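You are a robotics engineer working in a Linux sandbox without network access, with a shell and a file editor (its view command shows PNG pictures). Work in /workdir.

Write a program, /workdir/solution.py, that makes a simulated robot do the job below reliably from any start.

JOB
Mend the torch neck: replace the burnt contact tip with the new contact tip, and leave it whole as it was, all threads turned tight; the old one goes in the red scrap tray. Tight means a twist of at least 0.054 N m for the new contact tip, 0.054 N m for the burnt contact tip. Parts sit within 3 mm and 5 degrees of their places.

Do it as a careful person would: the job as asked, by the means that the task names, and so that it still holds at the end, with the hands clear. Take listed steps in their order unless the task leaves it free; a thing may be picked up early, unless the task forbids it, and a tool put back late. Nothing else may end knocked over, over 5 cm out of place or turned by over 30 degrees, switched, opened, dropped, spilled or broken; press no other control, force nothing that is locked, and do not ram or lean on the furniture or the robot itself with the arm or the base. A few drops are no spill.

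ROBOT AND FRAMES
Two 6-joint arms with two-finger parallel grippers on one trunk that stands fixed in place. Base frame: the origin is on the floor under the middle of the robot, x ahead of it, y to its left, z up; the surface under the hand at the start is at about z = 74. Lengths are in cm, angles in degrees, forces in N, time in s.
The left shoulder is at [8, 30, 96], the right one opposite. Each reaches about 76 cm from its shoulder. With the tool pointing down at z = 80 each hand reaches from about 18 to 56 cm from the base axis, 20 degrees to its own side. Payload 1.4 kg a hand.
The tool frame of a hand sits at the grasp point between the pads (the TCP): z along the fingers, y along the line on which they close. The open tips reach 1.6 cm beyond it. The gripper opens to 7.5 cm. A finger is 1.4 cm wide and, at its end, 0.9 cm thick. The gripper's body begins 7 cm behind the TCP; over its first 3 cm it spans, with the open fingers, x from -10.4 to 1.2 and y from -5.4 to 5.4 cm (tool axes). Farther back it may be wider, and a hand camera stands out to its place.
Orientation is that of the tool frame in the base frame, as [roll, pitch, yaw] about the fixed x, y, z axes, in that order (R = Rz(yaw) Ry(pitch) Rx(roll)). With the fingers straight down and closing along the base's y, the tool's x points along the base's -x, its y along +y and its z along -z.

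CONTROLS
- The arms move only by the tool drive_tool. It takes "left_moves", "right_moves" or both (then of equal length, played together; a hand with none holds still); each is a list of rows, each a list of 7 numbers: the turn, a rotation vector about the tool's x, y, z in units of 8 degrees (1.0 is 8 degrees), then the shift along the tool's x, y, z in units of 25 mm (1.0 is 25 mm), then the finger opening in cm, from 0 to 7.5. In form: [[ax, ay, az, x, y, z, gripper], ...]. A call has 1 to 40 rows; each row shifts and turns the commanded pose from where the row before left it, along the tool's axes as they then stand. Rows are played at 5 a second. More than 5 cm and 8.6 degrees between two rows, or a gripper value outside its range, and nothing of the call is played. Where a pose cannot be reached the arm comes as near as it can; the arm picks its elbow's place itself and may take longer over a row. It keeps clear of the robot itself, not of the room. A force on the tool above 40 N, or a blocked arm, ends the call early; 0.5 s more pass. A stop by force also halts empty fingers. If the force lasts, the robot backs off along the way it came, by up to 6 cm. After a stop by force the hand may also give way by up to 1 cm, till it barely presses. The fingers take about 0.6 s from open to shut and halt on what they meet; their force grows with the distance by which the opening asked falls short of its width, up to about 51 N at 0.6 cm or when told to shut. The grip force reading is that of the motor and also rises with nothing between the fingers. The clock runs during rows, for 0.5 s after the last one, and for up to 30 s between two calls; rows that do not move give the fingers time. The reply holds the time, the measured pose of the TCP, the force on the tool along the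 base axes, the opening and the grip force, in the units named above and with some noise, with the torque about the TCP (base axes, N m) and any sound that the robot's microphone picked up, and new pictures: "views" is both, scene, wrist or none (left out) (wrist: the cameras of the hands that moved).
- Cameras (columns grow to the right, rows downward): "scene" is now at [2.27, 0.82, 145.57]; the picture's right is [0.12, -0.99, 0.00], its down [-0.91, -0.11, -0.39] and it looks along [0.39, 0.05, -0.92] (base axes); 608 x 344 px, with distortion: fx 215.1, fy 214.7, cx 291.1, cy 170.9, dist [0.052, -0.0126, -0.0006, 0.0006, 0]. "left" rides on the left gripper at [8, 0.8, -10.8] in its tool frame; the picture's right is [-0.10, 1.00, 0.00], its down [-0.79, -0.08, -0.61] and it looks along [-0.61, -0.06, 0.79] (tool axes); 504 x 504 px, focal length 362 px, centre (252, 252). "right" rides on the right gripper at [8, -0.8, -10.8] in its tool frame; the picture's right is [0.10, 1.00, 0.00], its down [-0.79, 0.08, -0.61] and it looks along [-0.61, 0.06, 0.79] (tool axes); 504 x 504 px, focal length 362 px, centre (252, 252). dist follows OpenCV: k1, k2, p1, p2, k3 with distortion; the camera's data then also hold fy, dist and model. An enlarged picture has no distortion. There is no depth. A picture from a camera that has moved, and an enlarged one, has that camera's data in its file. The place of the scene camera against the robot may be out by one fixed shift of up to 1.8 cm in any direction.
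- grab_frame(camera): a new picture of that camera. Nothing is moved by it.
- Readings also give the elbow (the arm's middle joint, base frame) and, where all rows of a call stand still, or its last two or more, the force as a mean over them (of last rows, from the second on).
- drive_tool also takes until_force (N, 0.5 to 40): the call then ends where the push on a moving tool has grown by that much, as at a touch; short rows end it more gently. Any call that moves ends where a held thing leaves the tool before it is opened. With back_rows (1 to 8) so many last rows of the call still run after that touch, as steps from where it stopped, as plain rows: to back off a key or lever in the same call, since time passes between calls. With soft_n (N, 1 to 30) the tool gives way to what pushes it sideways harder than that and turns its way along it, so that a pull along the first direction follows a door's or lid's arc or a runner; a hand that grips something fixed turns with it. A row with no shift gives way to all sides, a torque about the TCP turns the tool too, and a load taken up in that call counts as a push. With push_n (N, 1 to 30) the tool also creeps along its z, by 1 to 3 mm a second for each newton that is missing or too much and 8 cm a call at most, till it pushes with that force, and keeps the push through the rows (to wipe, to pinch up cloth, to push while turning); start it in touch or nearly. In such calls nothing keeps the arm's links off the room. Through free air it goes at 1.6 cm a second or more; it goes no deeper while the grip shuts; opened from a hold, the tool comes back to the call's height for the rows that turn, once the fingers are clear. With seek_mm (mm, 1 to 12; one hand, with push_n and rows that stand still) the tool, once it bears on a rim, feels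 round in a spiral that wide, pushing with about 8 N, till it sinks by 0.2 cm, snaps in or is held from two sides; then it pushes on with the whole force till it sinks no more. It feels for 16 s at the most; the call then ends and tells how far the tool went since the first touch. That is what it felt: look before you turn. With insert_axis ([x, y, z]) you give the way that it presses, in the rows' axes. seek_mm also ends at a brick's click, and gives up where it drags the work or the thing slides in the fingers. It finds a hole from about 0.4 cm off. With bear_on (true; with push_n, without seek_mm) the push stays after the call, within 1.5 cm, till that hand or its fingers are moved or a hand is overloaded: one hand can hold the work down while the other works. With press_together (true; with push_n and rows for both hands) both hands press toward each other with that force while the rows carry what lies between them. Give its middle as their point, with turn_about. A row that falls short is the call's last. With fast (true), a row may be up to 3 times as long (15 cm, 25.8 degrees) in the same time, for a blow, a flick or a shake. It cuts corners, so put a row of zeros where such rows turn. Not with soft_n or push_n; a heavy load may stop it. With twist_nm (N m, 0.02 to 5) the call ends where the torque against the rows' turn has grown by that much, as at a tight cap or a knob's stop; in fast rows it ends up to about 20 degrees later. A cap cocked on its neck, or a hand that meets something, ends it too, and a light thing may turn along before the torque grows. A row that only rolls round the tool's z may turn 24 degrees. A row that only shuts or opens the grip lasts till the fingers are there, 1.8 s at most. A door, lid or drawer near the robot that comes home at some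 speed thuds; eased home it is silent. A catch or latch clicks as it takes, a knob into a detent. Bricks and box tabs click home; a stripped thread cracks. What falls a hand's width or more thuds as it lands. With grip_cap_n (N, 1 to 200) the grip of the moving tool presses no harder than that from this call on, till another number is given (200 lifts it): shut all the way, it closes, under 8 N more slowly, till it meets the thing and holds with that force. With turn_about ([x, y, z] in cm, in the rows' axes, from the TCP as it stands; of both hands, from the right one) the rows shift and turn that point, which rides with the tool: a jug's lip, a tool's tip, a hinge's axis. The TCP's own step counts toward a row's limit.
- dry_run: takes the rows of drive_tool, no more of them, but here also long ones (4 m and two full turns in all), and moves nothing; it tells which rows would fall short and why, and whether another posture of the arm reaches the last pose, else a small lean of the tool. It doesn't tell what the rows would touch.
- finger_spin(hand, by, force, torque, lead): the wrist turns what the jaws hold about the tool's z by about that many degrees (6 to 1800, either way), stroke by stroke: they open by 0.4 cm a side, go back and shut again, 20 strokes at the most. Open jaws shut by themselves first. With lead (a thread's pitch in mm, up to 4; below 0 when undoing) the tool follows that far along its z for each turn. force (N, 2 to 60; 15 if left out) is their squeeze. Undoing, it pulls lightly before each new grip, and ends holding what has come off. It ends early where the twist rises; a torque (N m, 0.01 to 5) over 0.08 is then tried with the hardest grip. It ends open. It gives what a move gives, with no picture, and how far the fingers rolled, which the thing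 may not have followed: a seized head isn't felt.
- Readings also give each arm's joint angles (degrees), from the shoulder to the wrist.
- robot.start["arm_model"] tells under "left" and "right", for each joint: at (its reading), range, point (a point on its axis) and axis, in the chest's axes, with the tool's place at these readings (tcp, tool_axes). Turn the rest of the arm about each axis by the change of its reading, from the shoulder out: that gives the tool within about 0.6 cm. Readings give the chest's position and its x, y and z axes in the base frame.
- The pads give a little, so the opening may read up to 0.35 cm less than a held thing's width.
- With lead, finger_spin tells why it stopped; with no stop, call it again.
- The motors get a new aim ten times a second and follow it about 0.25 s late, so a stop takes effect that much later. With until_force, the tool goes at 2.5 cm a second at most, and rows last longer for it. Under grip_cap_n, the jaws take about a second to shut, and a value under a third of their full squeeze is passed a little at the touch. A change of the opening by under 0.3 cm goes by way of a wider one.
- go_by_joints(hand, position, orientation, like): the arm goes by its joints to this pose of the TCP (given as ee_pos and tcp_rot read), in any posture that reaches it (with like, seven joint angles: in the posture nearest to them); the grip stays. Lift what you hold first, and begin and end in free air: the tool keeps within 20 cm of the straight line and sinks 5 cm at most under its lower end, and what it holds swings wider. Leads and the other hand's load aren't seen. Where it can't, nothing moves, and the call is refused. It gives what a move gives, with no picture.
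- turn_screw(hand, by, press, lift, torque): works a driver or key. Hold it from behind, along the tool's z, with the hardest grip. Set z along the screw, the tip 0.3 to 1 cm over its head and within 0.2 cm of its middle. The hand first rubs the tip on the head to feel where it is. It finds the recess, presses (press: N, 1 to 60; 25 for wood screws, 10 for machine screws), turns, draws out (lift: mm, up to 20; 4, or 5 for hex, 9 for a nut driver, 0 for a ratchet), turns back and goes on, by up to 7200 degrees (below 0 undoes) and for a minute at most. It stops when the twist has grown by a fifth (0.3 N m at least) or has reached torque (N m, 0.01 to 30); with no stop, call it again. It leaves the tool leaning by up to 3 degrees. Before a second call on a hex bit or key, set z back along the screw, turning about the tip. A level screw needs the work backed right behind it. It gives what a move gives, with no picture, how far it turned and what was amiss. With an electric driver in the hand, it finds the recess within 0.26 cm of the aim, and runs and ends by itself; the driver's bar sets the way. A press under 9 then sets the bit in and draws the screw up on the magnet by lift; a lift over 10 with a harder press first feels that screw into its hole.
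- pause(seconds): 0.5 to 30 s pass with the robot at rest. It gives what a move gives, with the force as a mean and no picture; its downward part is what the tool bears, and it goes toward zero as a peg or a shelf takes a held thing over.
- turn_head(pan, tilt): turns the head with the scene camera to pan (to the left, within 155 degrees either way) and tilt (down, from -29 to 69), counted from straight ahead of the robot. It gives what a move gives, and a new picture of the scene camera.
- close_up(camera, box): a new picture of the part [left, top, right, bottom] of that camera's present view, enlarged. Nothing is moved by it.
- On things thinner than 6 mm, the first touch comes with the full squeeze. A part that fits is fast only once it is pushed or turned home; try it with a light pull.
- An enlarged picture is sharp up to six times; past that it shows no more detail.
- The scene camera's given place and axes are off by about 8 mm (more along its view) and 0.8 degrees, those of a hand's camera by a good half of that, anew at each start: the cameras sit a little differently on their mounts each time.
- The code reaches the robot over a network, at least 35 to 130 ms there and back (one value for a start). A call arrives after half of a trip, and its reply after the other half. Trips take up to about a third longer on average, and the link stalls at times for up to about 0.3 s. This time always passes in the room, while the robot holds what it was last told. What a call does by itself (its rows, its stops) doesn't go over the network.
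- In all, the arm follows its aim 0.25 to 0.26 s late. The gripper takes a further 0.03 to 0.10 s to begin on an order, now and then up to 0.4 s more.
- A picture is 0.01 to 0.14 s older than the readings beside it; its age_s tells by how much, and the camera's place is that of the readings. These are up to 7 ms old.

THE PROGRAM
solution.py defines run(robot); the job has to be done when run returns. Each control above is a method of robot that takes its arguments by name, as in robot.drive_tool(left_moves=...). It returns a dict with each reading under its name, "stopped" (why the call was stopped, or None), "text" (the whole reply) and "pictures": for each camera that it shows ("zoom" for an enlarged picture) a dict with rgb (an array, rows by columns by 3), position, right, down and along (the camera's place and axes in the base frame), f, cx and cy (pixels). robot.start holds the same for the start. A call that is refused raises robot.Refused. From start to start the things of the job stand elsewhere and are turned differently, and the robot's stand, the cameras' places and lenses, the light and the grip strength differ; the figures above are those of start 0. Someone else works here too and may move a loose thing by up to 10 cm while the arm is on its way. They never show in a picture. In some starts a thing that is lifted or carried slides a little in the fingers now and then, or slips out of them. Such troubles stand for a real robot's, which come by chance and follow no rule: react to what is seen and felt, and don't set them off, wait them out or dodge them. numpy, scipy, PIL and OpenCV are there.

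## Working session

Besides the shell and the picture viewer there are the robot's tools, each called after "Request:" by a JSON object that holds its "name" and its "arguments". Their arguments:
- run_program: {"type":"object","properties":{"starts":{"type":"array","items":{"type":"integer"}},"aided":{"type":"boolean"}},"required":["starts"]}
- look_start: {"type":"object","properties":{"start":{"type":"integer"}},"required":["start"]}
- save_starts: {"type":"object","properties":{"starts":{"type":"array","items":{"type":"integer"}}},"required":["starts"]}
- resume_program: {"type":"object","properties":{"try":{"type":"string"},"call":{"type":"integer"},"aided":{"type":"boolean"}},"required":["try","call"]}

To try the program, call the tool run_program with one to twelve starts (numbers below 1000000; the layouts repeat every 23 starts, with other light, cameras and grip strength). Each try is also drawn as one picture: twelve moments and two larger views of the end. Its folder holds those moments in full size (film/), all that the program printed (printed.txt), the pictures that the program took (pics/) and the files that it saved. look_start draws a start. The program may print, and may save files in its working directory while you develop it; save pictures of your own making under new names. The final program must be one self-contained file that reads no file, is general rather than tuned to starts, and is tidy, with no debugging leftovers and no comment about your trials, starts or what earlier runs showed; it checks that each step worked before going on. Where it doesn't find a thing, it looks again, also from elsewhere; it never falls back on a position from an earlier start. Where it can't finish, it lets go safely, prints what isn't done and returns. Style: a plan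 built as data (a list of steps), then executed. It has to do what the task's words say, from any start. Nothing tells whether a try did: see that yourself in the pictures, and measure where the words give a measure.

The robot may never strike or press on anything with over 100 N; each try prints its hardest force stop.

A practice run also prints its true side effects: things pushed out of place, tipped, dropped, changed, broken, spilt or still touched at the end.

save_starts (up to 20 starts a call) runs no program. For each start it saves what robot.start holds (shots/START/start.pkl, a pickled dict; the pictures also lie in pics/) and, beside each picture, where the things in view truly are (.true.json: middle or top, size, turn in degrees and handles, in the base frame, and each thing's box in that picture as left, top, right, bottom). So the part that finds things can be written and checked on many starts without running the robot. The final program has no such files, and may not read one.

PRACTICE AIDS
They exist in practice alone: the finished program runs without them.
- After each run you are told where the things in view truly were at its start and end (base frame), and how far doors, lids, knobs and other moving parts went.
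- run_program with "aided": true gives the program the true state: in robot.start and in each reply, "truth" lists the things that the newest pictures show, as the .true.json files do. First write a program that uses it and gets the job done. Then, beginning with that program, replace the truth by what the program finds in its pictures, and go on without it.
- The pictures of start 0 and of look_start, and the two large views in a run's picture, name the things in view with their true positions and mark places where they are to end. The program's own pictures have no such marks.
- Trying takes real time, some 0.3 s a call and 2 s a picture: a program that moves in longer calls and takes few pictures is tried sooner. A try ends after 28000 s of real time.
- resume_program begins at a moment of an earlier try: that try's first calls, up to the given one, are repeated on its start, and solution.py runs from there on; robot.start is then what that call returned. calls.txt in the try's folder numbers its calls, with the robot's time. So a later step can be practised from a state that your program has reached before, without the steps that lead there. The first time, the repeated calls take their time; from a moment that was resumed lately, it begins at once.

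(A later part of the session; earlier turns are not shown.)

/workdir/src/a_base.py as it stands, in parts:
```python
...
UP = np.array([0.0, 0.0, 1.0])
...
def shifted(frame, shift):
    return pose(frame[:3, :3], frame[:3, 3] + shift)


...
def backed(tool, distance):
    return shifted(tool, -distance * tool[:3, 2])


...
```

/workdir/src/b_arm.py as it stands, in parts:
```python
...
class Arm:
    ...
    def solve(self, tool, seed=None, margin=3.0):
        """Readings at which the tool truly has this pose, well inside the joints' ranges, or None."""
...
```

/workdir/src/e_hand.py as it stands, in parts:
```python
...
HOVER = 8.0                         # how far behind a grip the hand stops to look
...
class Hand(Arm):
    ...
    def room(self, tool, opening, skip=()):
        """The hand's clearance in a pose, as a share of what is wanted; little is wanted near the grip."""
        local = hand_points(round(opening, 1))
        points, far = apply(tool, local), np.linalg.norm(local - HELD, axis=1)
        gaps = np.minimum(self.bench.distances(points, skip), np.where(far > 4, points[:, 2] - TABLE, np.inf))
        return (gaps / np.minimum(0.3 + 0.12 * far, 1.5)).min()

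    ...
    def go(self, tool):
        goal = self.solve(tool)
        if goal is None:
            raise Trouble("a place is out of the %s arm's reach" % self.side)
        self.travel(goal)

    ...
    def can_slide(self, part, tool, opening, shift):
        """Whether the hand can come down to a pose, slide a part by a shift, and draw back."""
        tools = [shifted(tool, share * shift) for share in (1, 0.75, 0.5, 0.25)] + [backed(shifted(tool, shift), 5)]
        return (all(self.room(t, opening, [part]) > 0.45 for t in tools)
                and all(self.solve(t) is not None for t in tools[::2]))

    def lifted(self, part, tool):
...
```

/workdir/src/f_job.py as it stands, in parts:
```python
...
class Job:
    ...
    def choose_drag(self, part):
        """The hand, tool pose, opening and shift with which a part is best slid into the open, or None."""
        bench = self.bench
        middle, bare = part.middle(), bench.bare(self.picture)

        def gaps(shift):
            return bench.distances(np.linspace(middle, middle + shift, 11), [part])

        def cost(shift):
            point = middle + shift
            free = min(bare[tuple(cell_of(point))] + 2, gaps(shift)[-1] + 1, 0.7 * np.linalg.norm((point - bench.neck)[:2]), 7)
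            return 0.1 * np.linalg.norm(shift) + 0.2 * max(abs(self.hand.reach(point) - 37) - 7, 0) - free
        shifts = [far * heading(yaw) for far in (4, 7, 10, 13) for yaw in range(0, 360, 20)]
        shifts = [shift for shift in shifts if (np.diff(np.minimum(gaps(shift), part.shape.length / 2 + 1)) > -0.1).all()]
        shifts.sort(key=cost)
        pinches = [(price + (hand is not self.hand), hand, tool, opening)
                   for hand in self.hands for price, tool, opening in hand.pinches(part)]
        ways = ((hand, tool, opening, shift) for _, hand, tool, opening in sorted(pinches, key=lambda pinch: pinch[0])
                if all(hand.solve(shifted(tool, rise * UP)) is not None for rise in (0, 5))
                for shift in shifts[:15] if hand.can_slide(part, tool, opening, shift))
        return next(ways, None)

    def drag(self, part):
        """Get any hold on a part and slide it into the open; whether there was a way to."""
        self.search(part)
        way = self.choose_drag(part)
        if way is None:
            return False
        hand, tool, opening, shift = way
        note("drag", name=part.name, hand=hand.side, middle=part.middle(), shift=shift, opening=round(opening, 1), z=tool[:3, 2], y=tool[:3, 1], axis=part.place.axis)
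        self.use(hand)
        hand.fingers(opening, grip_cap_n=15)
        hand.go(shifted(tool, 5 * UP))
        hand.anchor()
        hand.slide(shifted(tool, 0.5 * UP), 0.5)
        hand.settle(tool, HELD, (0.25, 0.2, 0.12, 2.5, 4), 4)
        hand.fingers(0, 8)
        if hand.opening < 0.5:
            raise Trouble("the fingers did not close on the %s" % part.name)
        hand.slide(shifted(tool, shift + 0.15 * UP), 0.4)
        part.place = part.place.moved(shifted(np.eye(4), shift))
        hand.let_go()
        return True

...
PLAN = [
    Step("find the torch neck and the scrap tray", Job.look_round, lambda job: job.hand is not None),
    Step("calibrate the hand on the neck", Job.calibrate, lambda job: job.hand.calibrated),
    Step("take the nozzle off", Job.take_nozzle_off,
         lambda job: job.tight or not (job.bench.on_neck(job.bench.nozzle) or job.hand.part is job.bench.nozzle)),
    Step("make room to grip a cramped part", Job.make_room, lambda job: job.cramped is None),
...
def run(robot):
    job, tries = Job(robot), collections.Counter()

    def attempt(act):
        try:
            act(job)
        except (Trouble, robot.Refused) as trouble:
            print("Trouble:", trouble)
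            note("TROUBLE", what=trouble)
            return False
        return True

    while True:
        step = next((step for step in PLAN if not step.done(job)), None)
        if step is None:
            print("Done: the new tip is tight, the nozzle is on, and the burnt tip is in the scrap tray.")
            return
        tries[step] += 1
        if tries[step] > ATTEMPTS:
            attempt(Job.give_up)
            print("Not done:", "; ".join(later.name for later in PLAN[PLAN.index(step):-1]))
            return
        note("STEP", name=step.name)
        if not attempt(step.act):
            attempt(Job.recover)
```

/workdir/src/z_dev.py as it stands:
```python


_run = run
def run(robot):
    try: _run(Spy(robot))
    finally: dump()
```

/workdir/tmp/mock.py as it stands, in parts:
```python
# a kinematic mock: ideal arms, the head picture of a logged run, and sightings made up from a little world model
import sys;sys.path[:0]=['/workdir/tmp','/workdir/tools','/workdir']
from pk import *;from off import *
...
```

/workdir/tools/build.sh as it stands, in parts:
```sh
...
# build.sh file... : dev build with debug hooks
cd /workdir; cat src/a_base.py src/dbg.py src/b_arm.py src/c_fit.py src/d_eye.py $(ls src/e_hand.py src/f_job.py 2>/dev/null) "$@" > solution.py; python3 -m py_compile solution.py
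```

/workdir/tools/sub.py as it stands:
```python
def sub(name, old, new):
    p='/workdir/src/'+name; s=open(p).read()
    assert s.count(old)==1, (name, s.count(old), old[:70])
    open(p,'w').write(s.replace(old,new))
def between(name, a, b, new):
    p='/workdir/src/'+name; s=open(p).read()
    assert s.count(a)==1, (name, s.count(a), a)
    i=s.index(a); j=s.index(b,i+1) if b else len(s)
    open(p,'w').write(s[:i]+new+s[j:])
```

```bash
cd /workdir; cat > tmp/e6.py <<'E'
import sys;sys.path.insert(0,'/workdir/tools')
from sub import *
sub('f_job.py','hand.go(shifted(tool, 5 * UP))','hand.go(shifted(tool, HOVER * UP))')
sub('f_job.py','for rise in (0, 5))','for rise in (0, HOVER))')
sub('e_hand.py','''        tools = [shifted(tool, share * shift) for share in (1, 0.75, 0.5, 0.25)] + [backed(shifted(tool, shift), 5)]
        return (all(self.room(t, opening, [part]) > 0.45 for t in tools)
                and all(self.solve(t) is not None for t in tools[::2]))
''','''        tools = [shifted(tool, share * shift) for share in (1, 0.75, 0.5, 0.25)]
        tools += [backed(tools[0], 5), shifted(tool, 5 * UP)]
        return all(self.room(t, opening, [part]) > 0.45 for t in tools) and all(self.solve(t) is not None for t in tools[::2])
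''')
sub('f_job.py','''"; ".join(later.name for later in PLAN[PLAN.index(step):-1]))''','''"; ".join(left.name for left in PLAN if job.hand is None or not left.done(job)))''')
E
python3 tmp/e6.py; bash tools/build.sh src/z_dev.py src/z_drop.py; cd tmp; python3 mock.py 2>&1 | tail -12 | cut -c1-200
```

```text
Trouble: the right hand's views of the neck and of its fingers don't agree
Not done: calibrate the hand on the neck; take the nozzle off; unscrew the burnt tip; put the burnt tip in the scrap tray; start the new tip in its thread; screw the new tip tight; push the nozzle bac
53 calls
Trouble: the new tip is not to be seen
Done: the new tip is tight, the nozzle is on, and the burnt tip is in the scrap tray.
151 calls
dragged to [-7.52 -8.04 -9.81]
dragged to [ 2.44 -5.62 -9.16]
moved to [-10.    -0.    -9.89]
```

Request:
{"name": "run_program", "arguments": {"starts": [0,1,18,7,11,12,13,14,15,16,17,19], "aided": true}}

```text
start 0: the program ran to its end; ended at 1165 s after 567 calls; force stops 0; side effects: none; picture: runs/034_start0/film.png
truly, at the start (base frame, cm): new contact tip middle [52.5, -8.3, 76.1], turned -7.0 degrees; gas nozzle middle [44.9, -8.0, 87.9], turned -90.0 degrees; red scrap tray top [34.4, 11.0, 74.4], turned 90.0 degrees; yellow plug middle [37.0, 45.5, 74.7], turned 0.0 degrees; blue plug middle [44.8, 45.1, 74.7], turned 0.0 degrees; red plug middle [40.9, 47.7, 74.7], turned 0.0 degrees; green plug middle [29.2, 44.7, 74.7], turned 0.0 degrees; black plug middle [33.1, 47.1, 74.7], turned 0.0 degrees; red scrap tray middle [34.4, 11.0, 75.4], turned -90.0 degrees; leaflet middle [66.0, 0.5, 87.3], turned -91.0 degrees
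truly, at the end (base frame, cm): new contact tip middle [44.9, -8.0, 88.9], turned 62.0 degrees; gas nozzle middle [44.9, -8.0, 87.9], turned 160.0 degrees; red scrap tray top [34.4, 11.0, 74.4], turned 90.0 degrees; green plug middle [29.2, 44.7, 74.7], turned 0.0 degrees; black plug middle [33.1, 47.1, 74.7], turned 0.0 degrees; yellow plug middle [37.0, 45.5, 74.7], turned 0.0 degrees; red plug middle [40.9, 47.7, 74.7], turned 0.0 degrees; blue plug middle [44.8, 45.1, 74.7], turned 0.0 degrees; red scrap tray middle [34.4, 11.0, 75.4], turned -90.0 degrees
Trouble: the right arm stopped: stopped in row 29 (right hand): the held thing left the tool; the commanded pose is now the measured one
Trouble: the burnt tip slipped out of the fingers
Trouble: the nozzle has to be gripped anew
Trouble: the tip's holder is not to be seen
Trouble: the tip's holder is not to be seen
Trouble: the nozzle is not to be seen on the neck
Done: the new tip is tight, the nozzle is on, and the burnt tip is in the scrap tray.

start 1: the program ran to its end; ended at 960 s after 456 calls; force stops 0; side effects: none; picture: runs/034_start1/film.png
truly, at the start (base frame, cm): new contact tip middle [47.4, -21.2, 76.1], turned -42.0 degrees; gas nozzle middle [44.9, -3.0, 87.9], turned -90.0 degrees; red scrap tray top [34.4, 16.0, 74.4], turned 90.0 degrees; red scrap tray middle [34.4, 16.0, 75.4], turned -90.0 degrees; yellow plug middle [37.0, 50.5, 74.7], turned 0.0 degrees; blue plug middle [44.8, 50.1, 74.7], turned 0.0 degrees; green plug middle [29.2, 49.7, 74.7], turned 0.0 degrees; red plug middle [40.9, 52.7, 74.7], turned 0.0 degrees; black plug middle [33.1, 52.1, 74.7], turned 0.0 degrees; leaflet middle [63.6, -4.1, 87.3], turned -89.0 degrees
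truly, at the end (base frame, cm): new contact tip middle [44.9, -3.0, 88.9], turned 64.0 degrees; gas nozzle middle [44.9, -3.1, 87.9], turned -137.0 degrees; burnt contact tip middle [35.1, 17.0, 76.5], turned -13.0 degrees; red scrap tray top [34.4, 16.0, 74.4], turned 90.0 degrees; green plug middle [29.2, 49.7, 74.7], turned 0.0 degrees; black plug middle [33.1, 52.1, 74.7], turned 0.0 degrees; yellow plug middle [37.0, 50.5, 74.7], turned 0.0 degrees; red plug middle [40.9, 52.7, 74.7], turned 0.0 degrees; blue plug middle [44.8, 50.1, 74.7], turned 0.0 degrees; red scrap tray middle [34.4, 16.0, 75.4], turned -90.0 degrees
Trouble: the nozzle slipped out of the fingers
Done: the new tip is tight, the nozzle is on, and the burnt tip is in the scrap tray.

start 18: the program ran to its end; ended at 1319 s after 605 calls; force stops 0; side effects: none; picture: runs/034_start18/film.png
truly, at the start (base frame, cm): new contact tip middle [43.0, -13.3, 76.1], turned -112.0 degrees; gas nozzle middle [44.9, 2.0, 87.9], turned -90.0 degrees; red scrap tray top [34.4, 21.0, 74.4], turned 90.0 degrees; red scrap tray middle [34.4, 21.0, 75.4], turned -90.0 degrees; blue plug middle [44.8, 55.1, 74.7], turned 0.0 degrees; yellow plug middle [37.0, 55.5, 74.7], turned 0.0 degrees; green plug middle [29.2, 54.7, 74.7], turned 0.0 degrees; red plug middle [40.9, 57.7, 74.7], turned 0.0 degrees; black plug middle [33.1, 57.1, 74.7], turned 0.0 degrees; leaflet middle [68.6, 2.4, 87.3], turned -98.0 degrees
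truly, at the end (base frame, cm): new contact tip middle [44.9, 2.0, 88.9], turned -96.0 degrees; burnt contact tip middle [34.5, 20.9, 76.5], turned -21.0 degrees; red scrap tray top [34.4, 21.0, 74.4], turned 90.0 degrees; green plug middle [29.2, 54.7, 74.7], turned 0.0 degrees; yellow plug middle [37.0, 55.5, 74.7], turned 0.0 degrees; black plug middle [33.1, 57.1, 74.7], turned 0.0 degrees; red scrap tray middle [34.4, 21.0, 75.4], turned -90.0 degrees; red plug middle [40.9, 57.7, 74.7], turned 0.0 degrees
Trouble: the nozzle slipped out of the fingers
Trouble: the nozzle is not to be seen
Trouble: the nozzle is not to be seen
Trouble: the nozzle is not to be seen
Trouble: the nozzle is not to be seen
Trouble: the nozzle is not to be seen
Trouble: the nozzle is not to be seen
Trouble: the nozzle is not to be seen
Trouble: the nozzle is not to be seen
Trouble: the nozzle is not to be seen
Not done: push the nozzle back on

start 7: the program ran to its end; ended at 1038 s after 516 calls; force stops 0; side effects: none; picture: runs/034_start7/film.png
truly, at the start (base frame, cm): new contact tip middle [50.1, -2.1, 76.1], turned -72.0 degrees; gas nozzle middle [39.9, -3.0, 87.9], turned -90.0 degrees; red scrap tray top [29.4, 16.0, 74.4], turned 90.0 degrees; red scrap tray middle [29.4, 16.0, 75.4], turned -90.0 degrees; blue plug middle [39.8, 50.1, 74.7], turned 0.0 degrees; leaflet middle [63.2, -3.0, 87.3], turned -89.0 degrees
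truly, at the end (base frame, cm): new contact tip middle [45.3, -8.9, 74.6], turned 13.0 degrees; gas nozzle middle [32.9, -8.4, 77.4], turned -1.0 degrees; burnt contact tip middle [29.7, 16.5, 76.5], turned -10.0 degrees; red scrap tray top [29.4, 16.0, 74.4], turned 90.0 degrees; yellow plug middle [32.0, 50.5, 74.7], turned 0.0 degrees; green plug middle [24.2, 49.7, 74.7], turned 0.0 degrees; black plug middle [28.1, 52.1, 74.7], turned 0.0 degrees; red plug middle [35.9, 52.7, 74.7], turned 0.0 degrees; blue plug middle [39.8, 50.1, 74.7], turned 0.0 degrees; red scrap tray middle [29.4, 16.0, 75.4], turned -90.0 degrees
Trouble: the new tip slipped out of the fingers
Trouble: there is no way to grip the new tip where it is
Trouble: the new tip has to be gripped anew
Trouble: the new tip has to be gripped anew
Trouble: the new tip has to be gripped anew
Trouble: the new tip has to be gripped anew
Trouble: the new tip has to be gripped anew
Trouble: the new tip has to be gripped anew
Trouble: the new tip has to be gripped anew
Trouble: the new tip has to be gripped anew
Not done: start the new tip in its thread; screw the new tip tight; push the nozzle back on

start 11: the program ran to its end; ended at 718 s after 313 calls; force stops 0; side effects: none; picture: runs/034_start11/film.png
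truly, at the start (base frame, cm): new contact tip middle [29.6, -0.5, 76.1], turned -91.0 degrees; gas nozzle middle [34.9, 7.0, 87.9], turned -90.0 degrees; red scrap tray top [24.4, 26.0, 74.4], turned 90.0 degrees; red scrap tray middle [24.4, 26.0, 75.4], turned -90.0 degrees; leaflet middle [65.6, 14.1, 87.3], turned -92.0 degrees; yellow plug middle [27.0, 60.5, 74.7], turned 0.0 degrees; red plug middle [30.9, 62.7, 74.7], turned 0.0 degrees; green plug middle [19.2, 59.7, 74.7], turned 0.0 degrees; black plug middle [23.1, 62.1, 74.7], turned 0.0 degrees
truly, at the end (base frame, cm): new contact tip middle [29.6, -0.5, 76.1], turned -91.0 degrees; gas nozzle middle [24.6, 7.9, 77.4], turned -148.0 degrees; burnt contact tip middle [30.6, -13.8, 74.6], turned -73.0 degrees; red scrap tray top [24.4, 26.0, 74.4], turned 90.0 degrees; red scrap tray middle [24.4, 26.0, 75.4], turned -90.0 degrees; blue plug middle [34.8, 60.1, 74.7], turned 0.0 degrees; yellow plug middle [27.0, 60.5, 74.7], turned 0.0 degrees; green plug middle [19.2, 59.7, 74.7], turned 0.0 degrees; red plug middle [30.9, 62.7, 74.7], turned 0.0 degrees; black plug middle [23.1, 62.1, 74.7], turned 0.0 degrees
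Trouble: the burnt tip slipped out of the fingers
Trouble: there is no way to grip the burnt tip where it is
Trouble: the left hand has no free way
Trouble: the left hand has no free way
Trouble: the left hand has no free way
Trouble: the left hand has no free way
Trouble: the left hand has no free way
Trouble: the left hand has no free way
Trouble: the left hand has no free way
Trouble: the fingers did not close on the burnt tip
Not done: put the burnt tip in the scrap tray; start the new tip in its thread; screw the new tip tight; push the nozzle back on

start 12: the program ran to its end; ended at 1512 s after 678 calls; force stops 0; side effects: none; picture: runs/034_start12/film.png
truly, at the start (base frame, cm): new contact tip middle [27.2, 3.1, 76.1], turned -80.0 degrees; gas nozzle middle [39.9, -3.0, 87.9], turned -90.0 degrees; red scrap tray top [30.1, -12.9, 74.4], turned -14.0 degrees; red scrap tray middle [30.1, -12.9, 75.4], turned 166.0 degrees; blue plug middle [39.8, 50.1, 74.7], turned 0.0 degrees; yellow plug middle [32.0, 50.5, 74.7], turned 0.0 degrees; red plug middle [35.9, 52.7, 74.7], turned 0.0 degrees; leaflet middle [65.5, -4.0, 87.3], turned -69.0 degrees
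truly, at the end (base frame, cm): new contact tip middle [39.9, -3.0, 88.9], turned 157.0 degrees; gas nozzle middle [39.9, -3.0, 87.9], turned -90.0 degrees; burnt contact tip middle [30.8, -12.9, 76.5], turned -42.0 degrees; red scrap tray top [30.1, -12.9, 74.4], turned -14.0 degrees; yellow plug middle [32.0, 50.5, 74.7], turned 0.0 degrees; green plug middle [24.2, 49.7, 74.7], turned 0.0 degrees; black plug middle [28.1, 52.1, 74.7], turned 0.0 degrees; blue plug middle [39.8, 50.1, 74.7], turned 0.0 degrees; red plug middle [35.9, 52.7, 74.7], turned 0.0 degrees; red scrap tray middle [30.1, -12.9, 75.4], turned 166.0 degrees
Trouble: the new tip slipped out of the fingers
Trouble: there is no way to grip the new tip where it is
Trouble: the fingers did not close on the new tip
Trouble: there is no way to grip the new tip where it is
Trouble: there is no way to grip the new tip where it is
Trouble: the fingers did not close on the new tip
Trouble: there is no way to grip the new tip where it is
Trouble: the new tip has to be gripped anew
Trouble: the new tip has to be gripped anew
Trouble: the new tip has to be gripped anew
Done: the new tip is tight, the nozzle is on, and the burnt tip is in the scrap tray.

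start 13: the program ran to its end; ended at 1297 s after 654 calls; force stops 0; side effects: none; picture: runs/034_start13/film.png
truly, at the start (base frame, cm): new contact tip middle [34.3, -21.8, 76.1], turned -3.0 degrees; gas nozzle middle [39.9, -8.0, 87.9], turned -90.0 degrees; red scrap tray top [29.4, 11.0, 74.4], turned 90.0 degrees; blue plug middle [39.8, 45.1, 74.7], turned 0.0 degrees; yellow plug middle [32.0, 45.5, 74.7], turned 0.0 degrees; red plug middle [35.9, 47.7, 74.7], turned 0.0 degrees; black plug middle [28.1, 47.1, 74.7], turned 0.0 degrees; green plug middle [24.2, 44.7, 74.7], turned 0.0 degrees; red scrap tray middle [29.4, 11.0, 75.4], turned -90.0 degrees; leaflet middle [73.9, -1.3, 87.3], turned -97.0 degrees
truly, at the end (base frame, cm): new contact tip middle [39.9, -8.0, 88.9], turned 76.0 degrees; gas nozzle middle [39.9, -8.0, 87.9], turned 151.0 degrees; burnt contact tip middle [30.2, 12.4, 75.0], turned -30.0 degrees; red scrap tray top [29.4, 11.0, 74.4], turned 90.0 degrees; yellow plug middle [32.0, 45.5, 74.7], turned 0.0 degrees; green plug middle [24.2, 44.7, 74.7], turned 0.0 degrees; black plug middle [28.1, 47.1, 74.7], turned 0.0 degrees; red plug middle [35.9, 47.7, 74.7], turned 0.0 degrees; blue plug middle [39.8, 45.1, 74.7], turned 0.0 degrees; red scrap tray middle [29.4, 11.0, 75.4], turned -90.0 degrees
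Trouble: the right arm stopped: stopped in row 27 (right hand): the held thing left the tool; the commanded pose is now the measured one
Trouble: the burnt tip slipped out of the fingers
Trouble: there is no way to grip the burnt tip where it is
Trouble: the nozzle has to be gripped anew
Trouble: the right arm stopped: stopped in row 7 (right hand): the held thing left the tool; the commanded pose is now the measured one
Trouble: the right arm stopped: stopped in row 4 (right hand): the arm was blocked (forearm on something outside); the commanded pose is now the measured one
Trouble: the right arm stopped: stopped in row 16 (right hand): the held thing left the tool; the commanded pose is now the measured one
Trouble: the right arm stopped: stopped in row 2 (right hand): the arm was blocked; the commanded pose is now the measured one
Done: the new tip is tight, the nozzle is on, and the burnt tip is in the scrap tray.

start 14: the program ran to its end; ended at 1486 s after 639 calls; force stops 0; side effects: tn tip burnt was dropped, not set down; picture: runs/034_start14/film.png
truly, at the start (base frame, cm): new contact tip middle [38.1, -5.4, 76.1], turned -173.0 degrees; gas nozzle middle [39.9, 2.0, 87.9], turned -90.0 degrees; red scrap tray top [30.6, 4.4, 74.4], turned -84.0 degrees; blue plug middle [39.8, 55.1, 74.7], turned 0.0 degrees; red scrap tray middle [30.6, 4.4, 75.4], turned 96.0 degrees; leaflet middle [65.9, -5.8, 87.3], turned -92.0 degrees
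truly, at the end (base frame, cm): new contact tip middle [38.1, -5.4, 76.1], turned -173.0 degrees; gas nozzle middle [29.7, -8.6, 77.4], turned -104.0 degrees; burnt contact tip middle [38.4, 7.3, 75.6], turned -90.0 degrees; red scrap tray top [30.6, 4.4, 74.4], turned -84.0 degrees; yellow plug middle [32.0, 55.5, 74.7], turned 0.0 degrees; green plug middle [24.2, 54.7, 74.7], turned 0.0 degrees; black plug middle [28.1, 57.1, 74.7], turned 0.0 degrees; blue plug middle [39.8, 55.1, 74.7], turned 0.0 degrees; red plug middle [35.9, 57.7, 74.7], turned 0.0 degrees; red scrap tray middle [30.6, 4.4, 75.4], turned 96.0 degrees
Trouble: the burnt tip slipped out of the fingers
Trouble: there is no way to grip the burnt tip where it is
Trouble: the burnt tip is not to be seen
Trouble: there is no way to grip the burnt tip where it is
Trouble: the burnt tip is not to be seen
Trouble: the burnt tip is not to be seen
Trouble: there is no way to grip the burnt tip where it is
Trouble: there is no way to grip the burnt tip where it is
Trouble: there is no way to grip the burnt tip where it is
Trouble: the burnt tip is not to be seen
Trouble: there is no way to grip the burnt tip where it is
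Trouble: there is no way to grip the burnt tip where it is
Not done: make room to grip a cramped part; put the burnt tip in the scrap tray; start the new tip in its thread; screw the new tip tight; push the nozzle back on

start 15: the program ran to its end; ended at 1128 s after 578 calls; force stops 0; side effects: none; picture: runs/034_start15/film.png
truly, at the start (base frame, cm): new contact tip middle [43.5, -17.8, 76.1], turned -87.0 degrees; gas nozzle middle [44.9, -13.0, 87.9], turned -90.0 degrees; red scrap tray top [34.4, 6.0, 74.4], turned 90.0 degrees; yellow plug middle [37.0, 40.5, 74.7], turned 0.0 degrees; blue plug middle [44.8, 40.1, 74.7], turned 0.0 degrees; red plug middle [40.9, 42.7, 74.7], turned 0.0 degrees; black plug middle [33.1, 42.1, 74.7], turned 0.0 degrees; green plug middle [29.2, 39.7, 74.7], turned 0.0 degrees; red scrap tray middle [34.4, 6.0, 75.4], turned -90.0 degrees; leaflet middle [64.1, -1.1, 87.3], turned -94.0 degrees
truly, at the end (base frame, cm): new contact tip middle [44.9, -13.0, 88.9], turned -152.0 degrees; gas nozzle middle [34.9, -23.5, 75.3], turned -153.0 degrees; burnt contact tip middle [34.9, 6.5, 76.5], turned -120.0 degrees; red scrap tray top [34.4, 6.0, 74.4], turned 90.0 degrees; green plug middle [29.2, 39.7, 74.7], turned 0.0 degrees; black plug middle [33.1, 42.1, 74.7], turned 0.0 degrees; yellow plug middle [37.0, 40.5, 74.7], turned 0.0 degrees; red plug middle [40.9, 42.7, 74.7], turned 0.0 degrees; blue plug middle [44.8, 40.1, 74.7], turned 0.0 degrees; red scrap tray middle [34.4, 6.0, 75.4], turned -90.0 degrees
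Trouble: the right arm stopped: stopped in row 15 (right hand): the held thing left the tool; the commanded pose is now the measured one
Trouble: the new tip slipped out of the fingers
Trouble: there is no way to grip the new tip where it is
Trouble: the right arm stopped: stopped in row 2 (right hand): the held thing left the tool; the commanded pose is now the measured one
Trouble: there is no way to grip the new tip where it is
Trouble: the tip's holder is not to be seen
Trouble: the tip's holder is not to be seen
Trouble: the tip's holder is not to be seen
Trouble: the tip's holder is not to be seen
Trouble: the tip's holder is not to be seen
Trouble: the tip's holder is not to be seen
Trouble: the tip's holder is not to be seen
Trouble: the tip's holder is not to be seen
Trouble: the tip's holder is not to be seen
Trouble: the tip's holder is not to be seen
Not done: push the nozzle back on

start 16: the program ran to its end; ended at 1362 s after 624 calls; force stops 0; side effects: none; picture: runs/034_start16/film.png
truly, at the start (base frame, cm): new contact tip middle [37.4, -17.4, 76.1], turned -164.0 degrees; gas nozzle middle [36.7, -12.7, 87.9], turned -135.0 degrees; red scrap tray top [42.7, 8.2, 74.4], turned 45.0 degrees; leaflet middle [54.5, -41.0, 87.3], turned -129.0 degrees; red scrap tray middle [42.7, 8.2, 75.4], turned -135.0 degrees; green plug middle [62.9, 35.6, 74.7], turned -45.0 degrees; black plug middle [67.3, 34.6, 74.7], turned -45.0 degrees; yellow plug middle [68.9, 30.7, 74.7], turned -45.0 degrees; red plug middle [73.3, 29.5, 74.7], turned -45.0 degrees; blue plug middle [74.2, 24.9, 74.7], turned -45.0 degrees
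truly, at the end (base frame, cm): new contact tip middle [36.7, -12.7, 88.9], turned 21.0 degrees; gas nozzle middle [36.6, -12.7, 87.9], turned -115.0 degrees; burnt contact tip middle [44.4, 8.3, 75.0], turned 122.0 degrees; red scrap tray top [42.7, 8.2, 74.4], turned 45.0 degrees; leaflet middle [54.5, -41.0, 87.3], turned -129.0 degrees; green plug middle [62.9, 35.6, 74.7], turned -45.0 degrees; red scrap tray middle [42.7, 8.2, 75.4], turned -135.0 degrees; black plug middle [67.3, 34.6, 74.7], turned -45.0 degrees
Trouble: the burnt tip slipped out of the fingers
Trouble: there is no way to grip the burnt tip where it is
Trouble: the burnt tip is not where it was
Trouble: there is no way to grip the burnt tip where it is
Trouble: the burnt tip is not to be seen
Trouble: there is no way to grip the burnt tip where it is
Done: the new tip is tight, the nozzle is on, and the burnt tip is in the scrap tray.

start 17: the program ran to its end; ended at 1034 s after 503 calls; force stops 0; side effects: none; picture: runs/034_start17/film.png
truly, at the start (base frame, cm): new contact tip middle [44.8, 2.1, 76.1], turned 45.0 degrees; gas nozzle middle [39.9, 7.0, 87.9], turned -90.0 degrees; red scrap tray top [29.4, 26.0, 74.4], turned 90.0 degrees; red scrap tray middle [29.4, 26.0, 75.4], turned -90.0 degrees; leaflet middle [63.3, -6.3, 87.3], turned -76.0 degrees
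truly, at the end (base frame, cm): new contact tip middle [39.9, 7.0, 88.9], turned 0.0 degrees; gas nozzle middle [39.9, 7.0, 87.9], turned -133.0 degrees; burnt contact tip middle [30.7, 25.6, 75.0], turned -98.0 degrees; red scrap tray top [29.4, 26.0, 74.4], turned 90.0 degrees; red scrap tray middle [29.4, 26.0, 75.4], turned -90.0 degrees; green plug middle [24.2, 59.7, 74.7], turned 0.0 degrees; yellow plug middle [32.0, 60.5, 74.7], turned 0.0 degrees; blue plug middle [39.8, 60.1, 74.7], turned 0.0 degrees; red plug middle [35.9, 62.7, 74.7], turned 0.0 degrees
Trouble: the new tip slipped out of the fingers
Done: the new tip is tight, the nozzle is on, and the burnt tip is in the scrap tray.

start 19: the program ran to its end; ended at 943 s after 442 calls; force stops 0; side effects: none; picture: runs/034_start19/film.png
truly, at the start (base frame, cm): new contact tip middle [45.5, 3.6, 76.1], turned -174.0 degrees; gas nozzle middle [39.9, 7.0, 87.9], turned -90.0 degrees; red scrap tray top [29.4, 26.0, 74.4], turned 90.0 degrees; red scrap tray middle [29.4, 26.0, 75.4], turned -90.0 degrees; leaflet middle [61.8, 7.5, 87.3], turned -82.0 degrees
truly, at the end (base frame, cm): new contact tip middle [39.9, 7.0, 88.9], turned -142.0 degrees; gas nozzle middle [39.9, 7.0, 87.9], turned -91.0 degrees; burnt contact tip middle [30.9, 25.3, 75.0], turned 77.0 degrees; red scrap tray top [29.4, 26.0, 74.4], turned 90.0 degrees; red scrap tray middle [29.4, 26.0, 75.4], turned -90.0 degrees; green plug middle [24.2, 59.7, 74.7], turned 0.0 degrees; yellow plug middle [32.0, 60.5, 74.7], turned 0.0 degrees; black plug middle [28.1, 62.1, 74.7], turned 0.0 degrees; blue plug middle [39.8, 60.1, 74.7], turned 0.0 degrees; red plug middle [35.9, 62.7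, 74.7], turned 0.0 degrees
Trouble: the burnt tip slipped out of the fingers
Done: the new tip is tight, the nozzle is on, and the burnt tip is in the scrap tray.
```

```bash
cd /workdir; ls; wc -l src/*; cat tools/build.sh; cat tools/sum.sh; ls runs | tail -20
```

```text
__pycache__
bak
log.txt
pics
runs
shots
solution.py
src
start0
tmp
tools
   116 src/a_base.py
   307 src/b_arm.py
   230 src/c_fit.py
   208 src/d_eye.py
    58 src/dbg.py
   405 src/e_hand.py
   661 src/f_job.py
    22 src/x_dry.py
     6 src/z_dev.py
    35 src/z_drop.py
  2048 total
#!/bin/bash
# build.sh file... : dev build with debug hooks
cd /workdir; cat src/a_base.py src/dbg.py src/b_arm.py src/c_fit.py src/d_eye.py $(ls src/e_hand.py src/f_job.py 2>/dev/null) "$@" > solution.py; python3 -m py_compile solution.py
#!/bin/bash
# sum.sh RUNPREFIX : short summary of every try
for d in /workdir/runs/$1_start*; do echo "== $(basename $d) $(grep -E '^(Done|Not done)' $d/printed.txt | cut -c1-60) $(tail -1 $d/log.txt | cut -d' ' -f1-2)"; grep -E "TROUBLE|ELSEWHERE|thud|crack|stopped|HOOK${2:+|$2}" $d/log.txt | grep -v "TROUBLE what=the .* arm stopped" | cut -c1-150; done
033_start13
033_start14
033_start15
033_start16
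033_start17
033_start18
033_start19
033_start7
034_start0
034_start1
034_start11
034_start12
034_start13
034_start14
034_start15
034_start16
034_start17
034_start18
034_start19
034_start7
```

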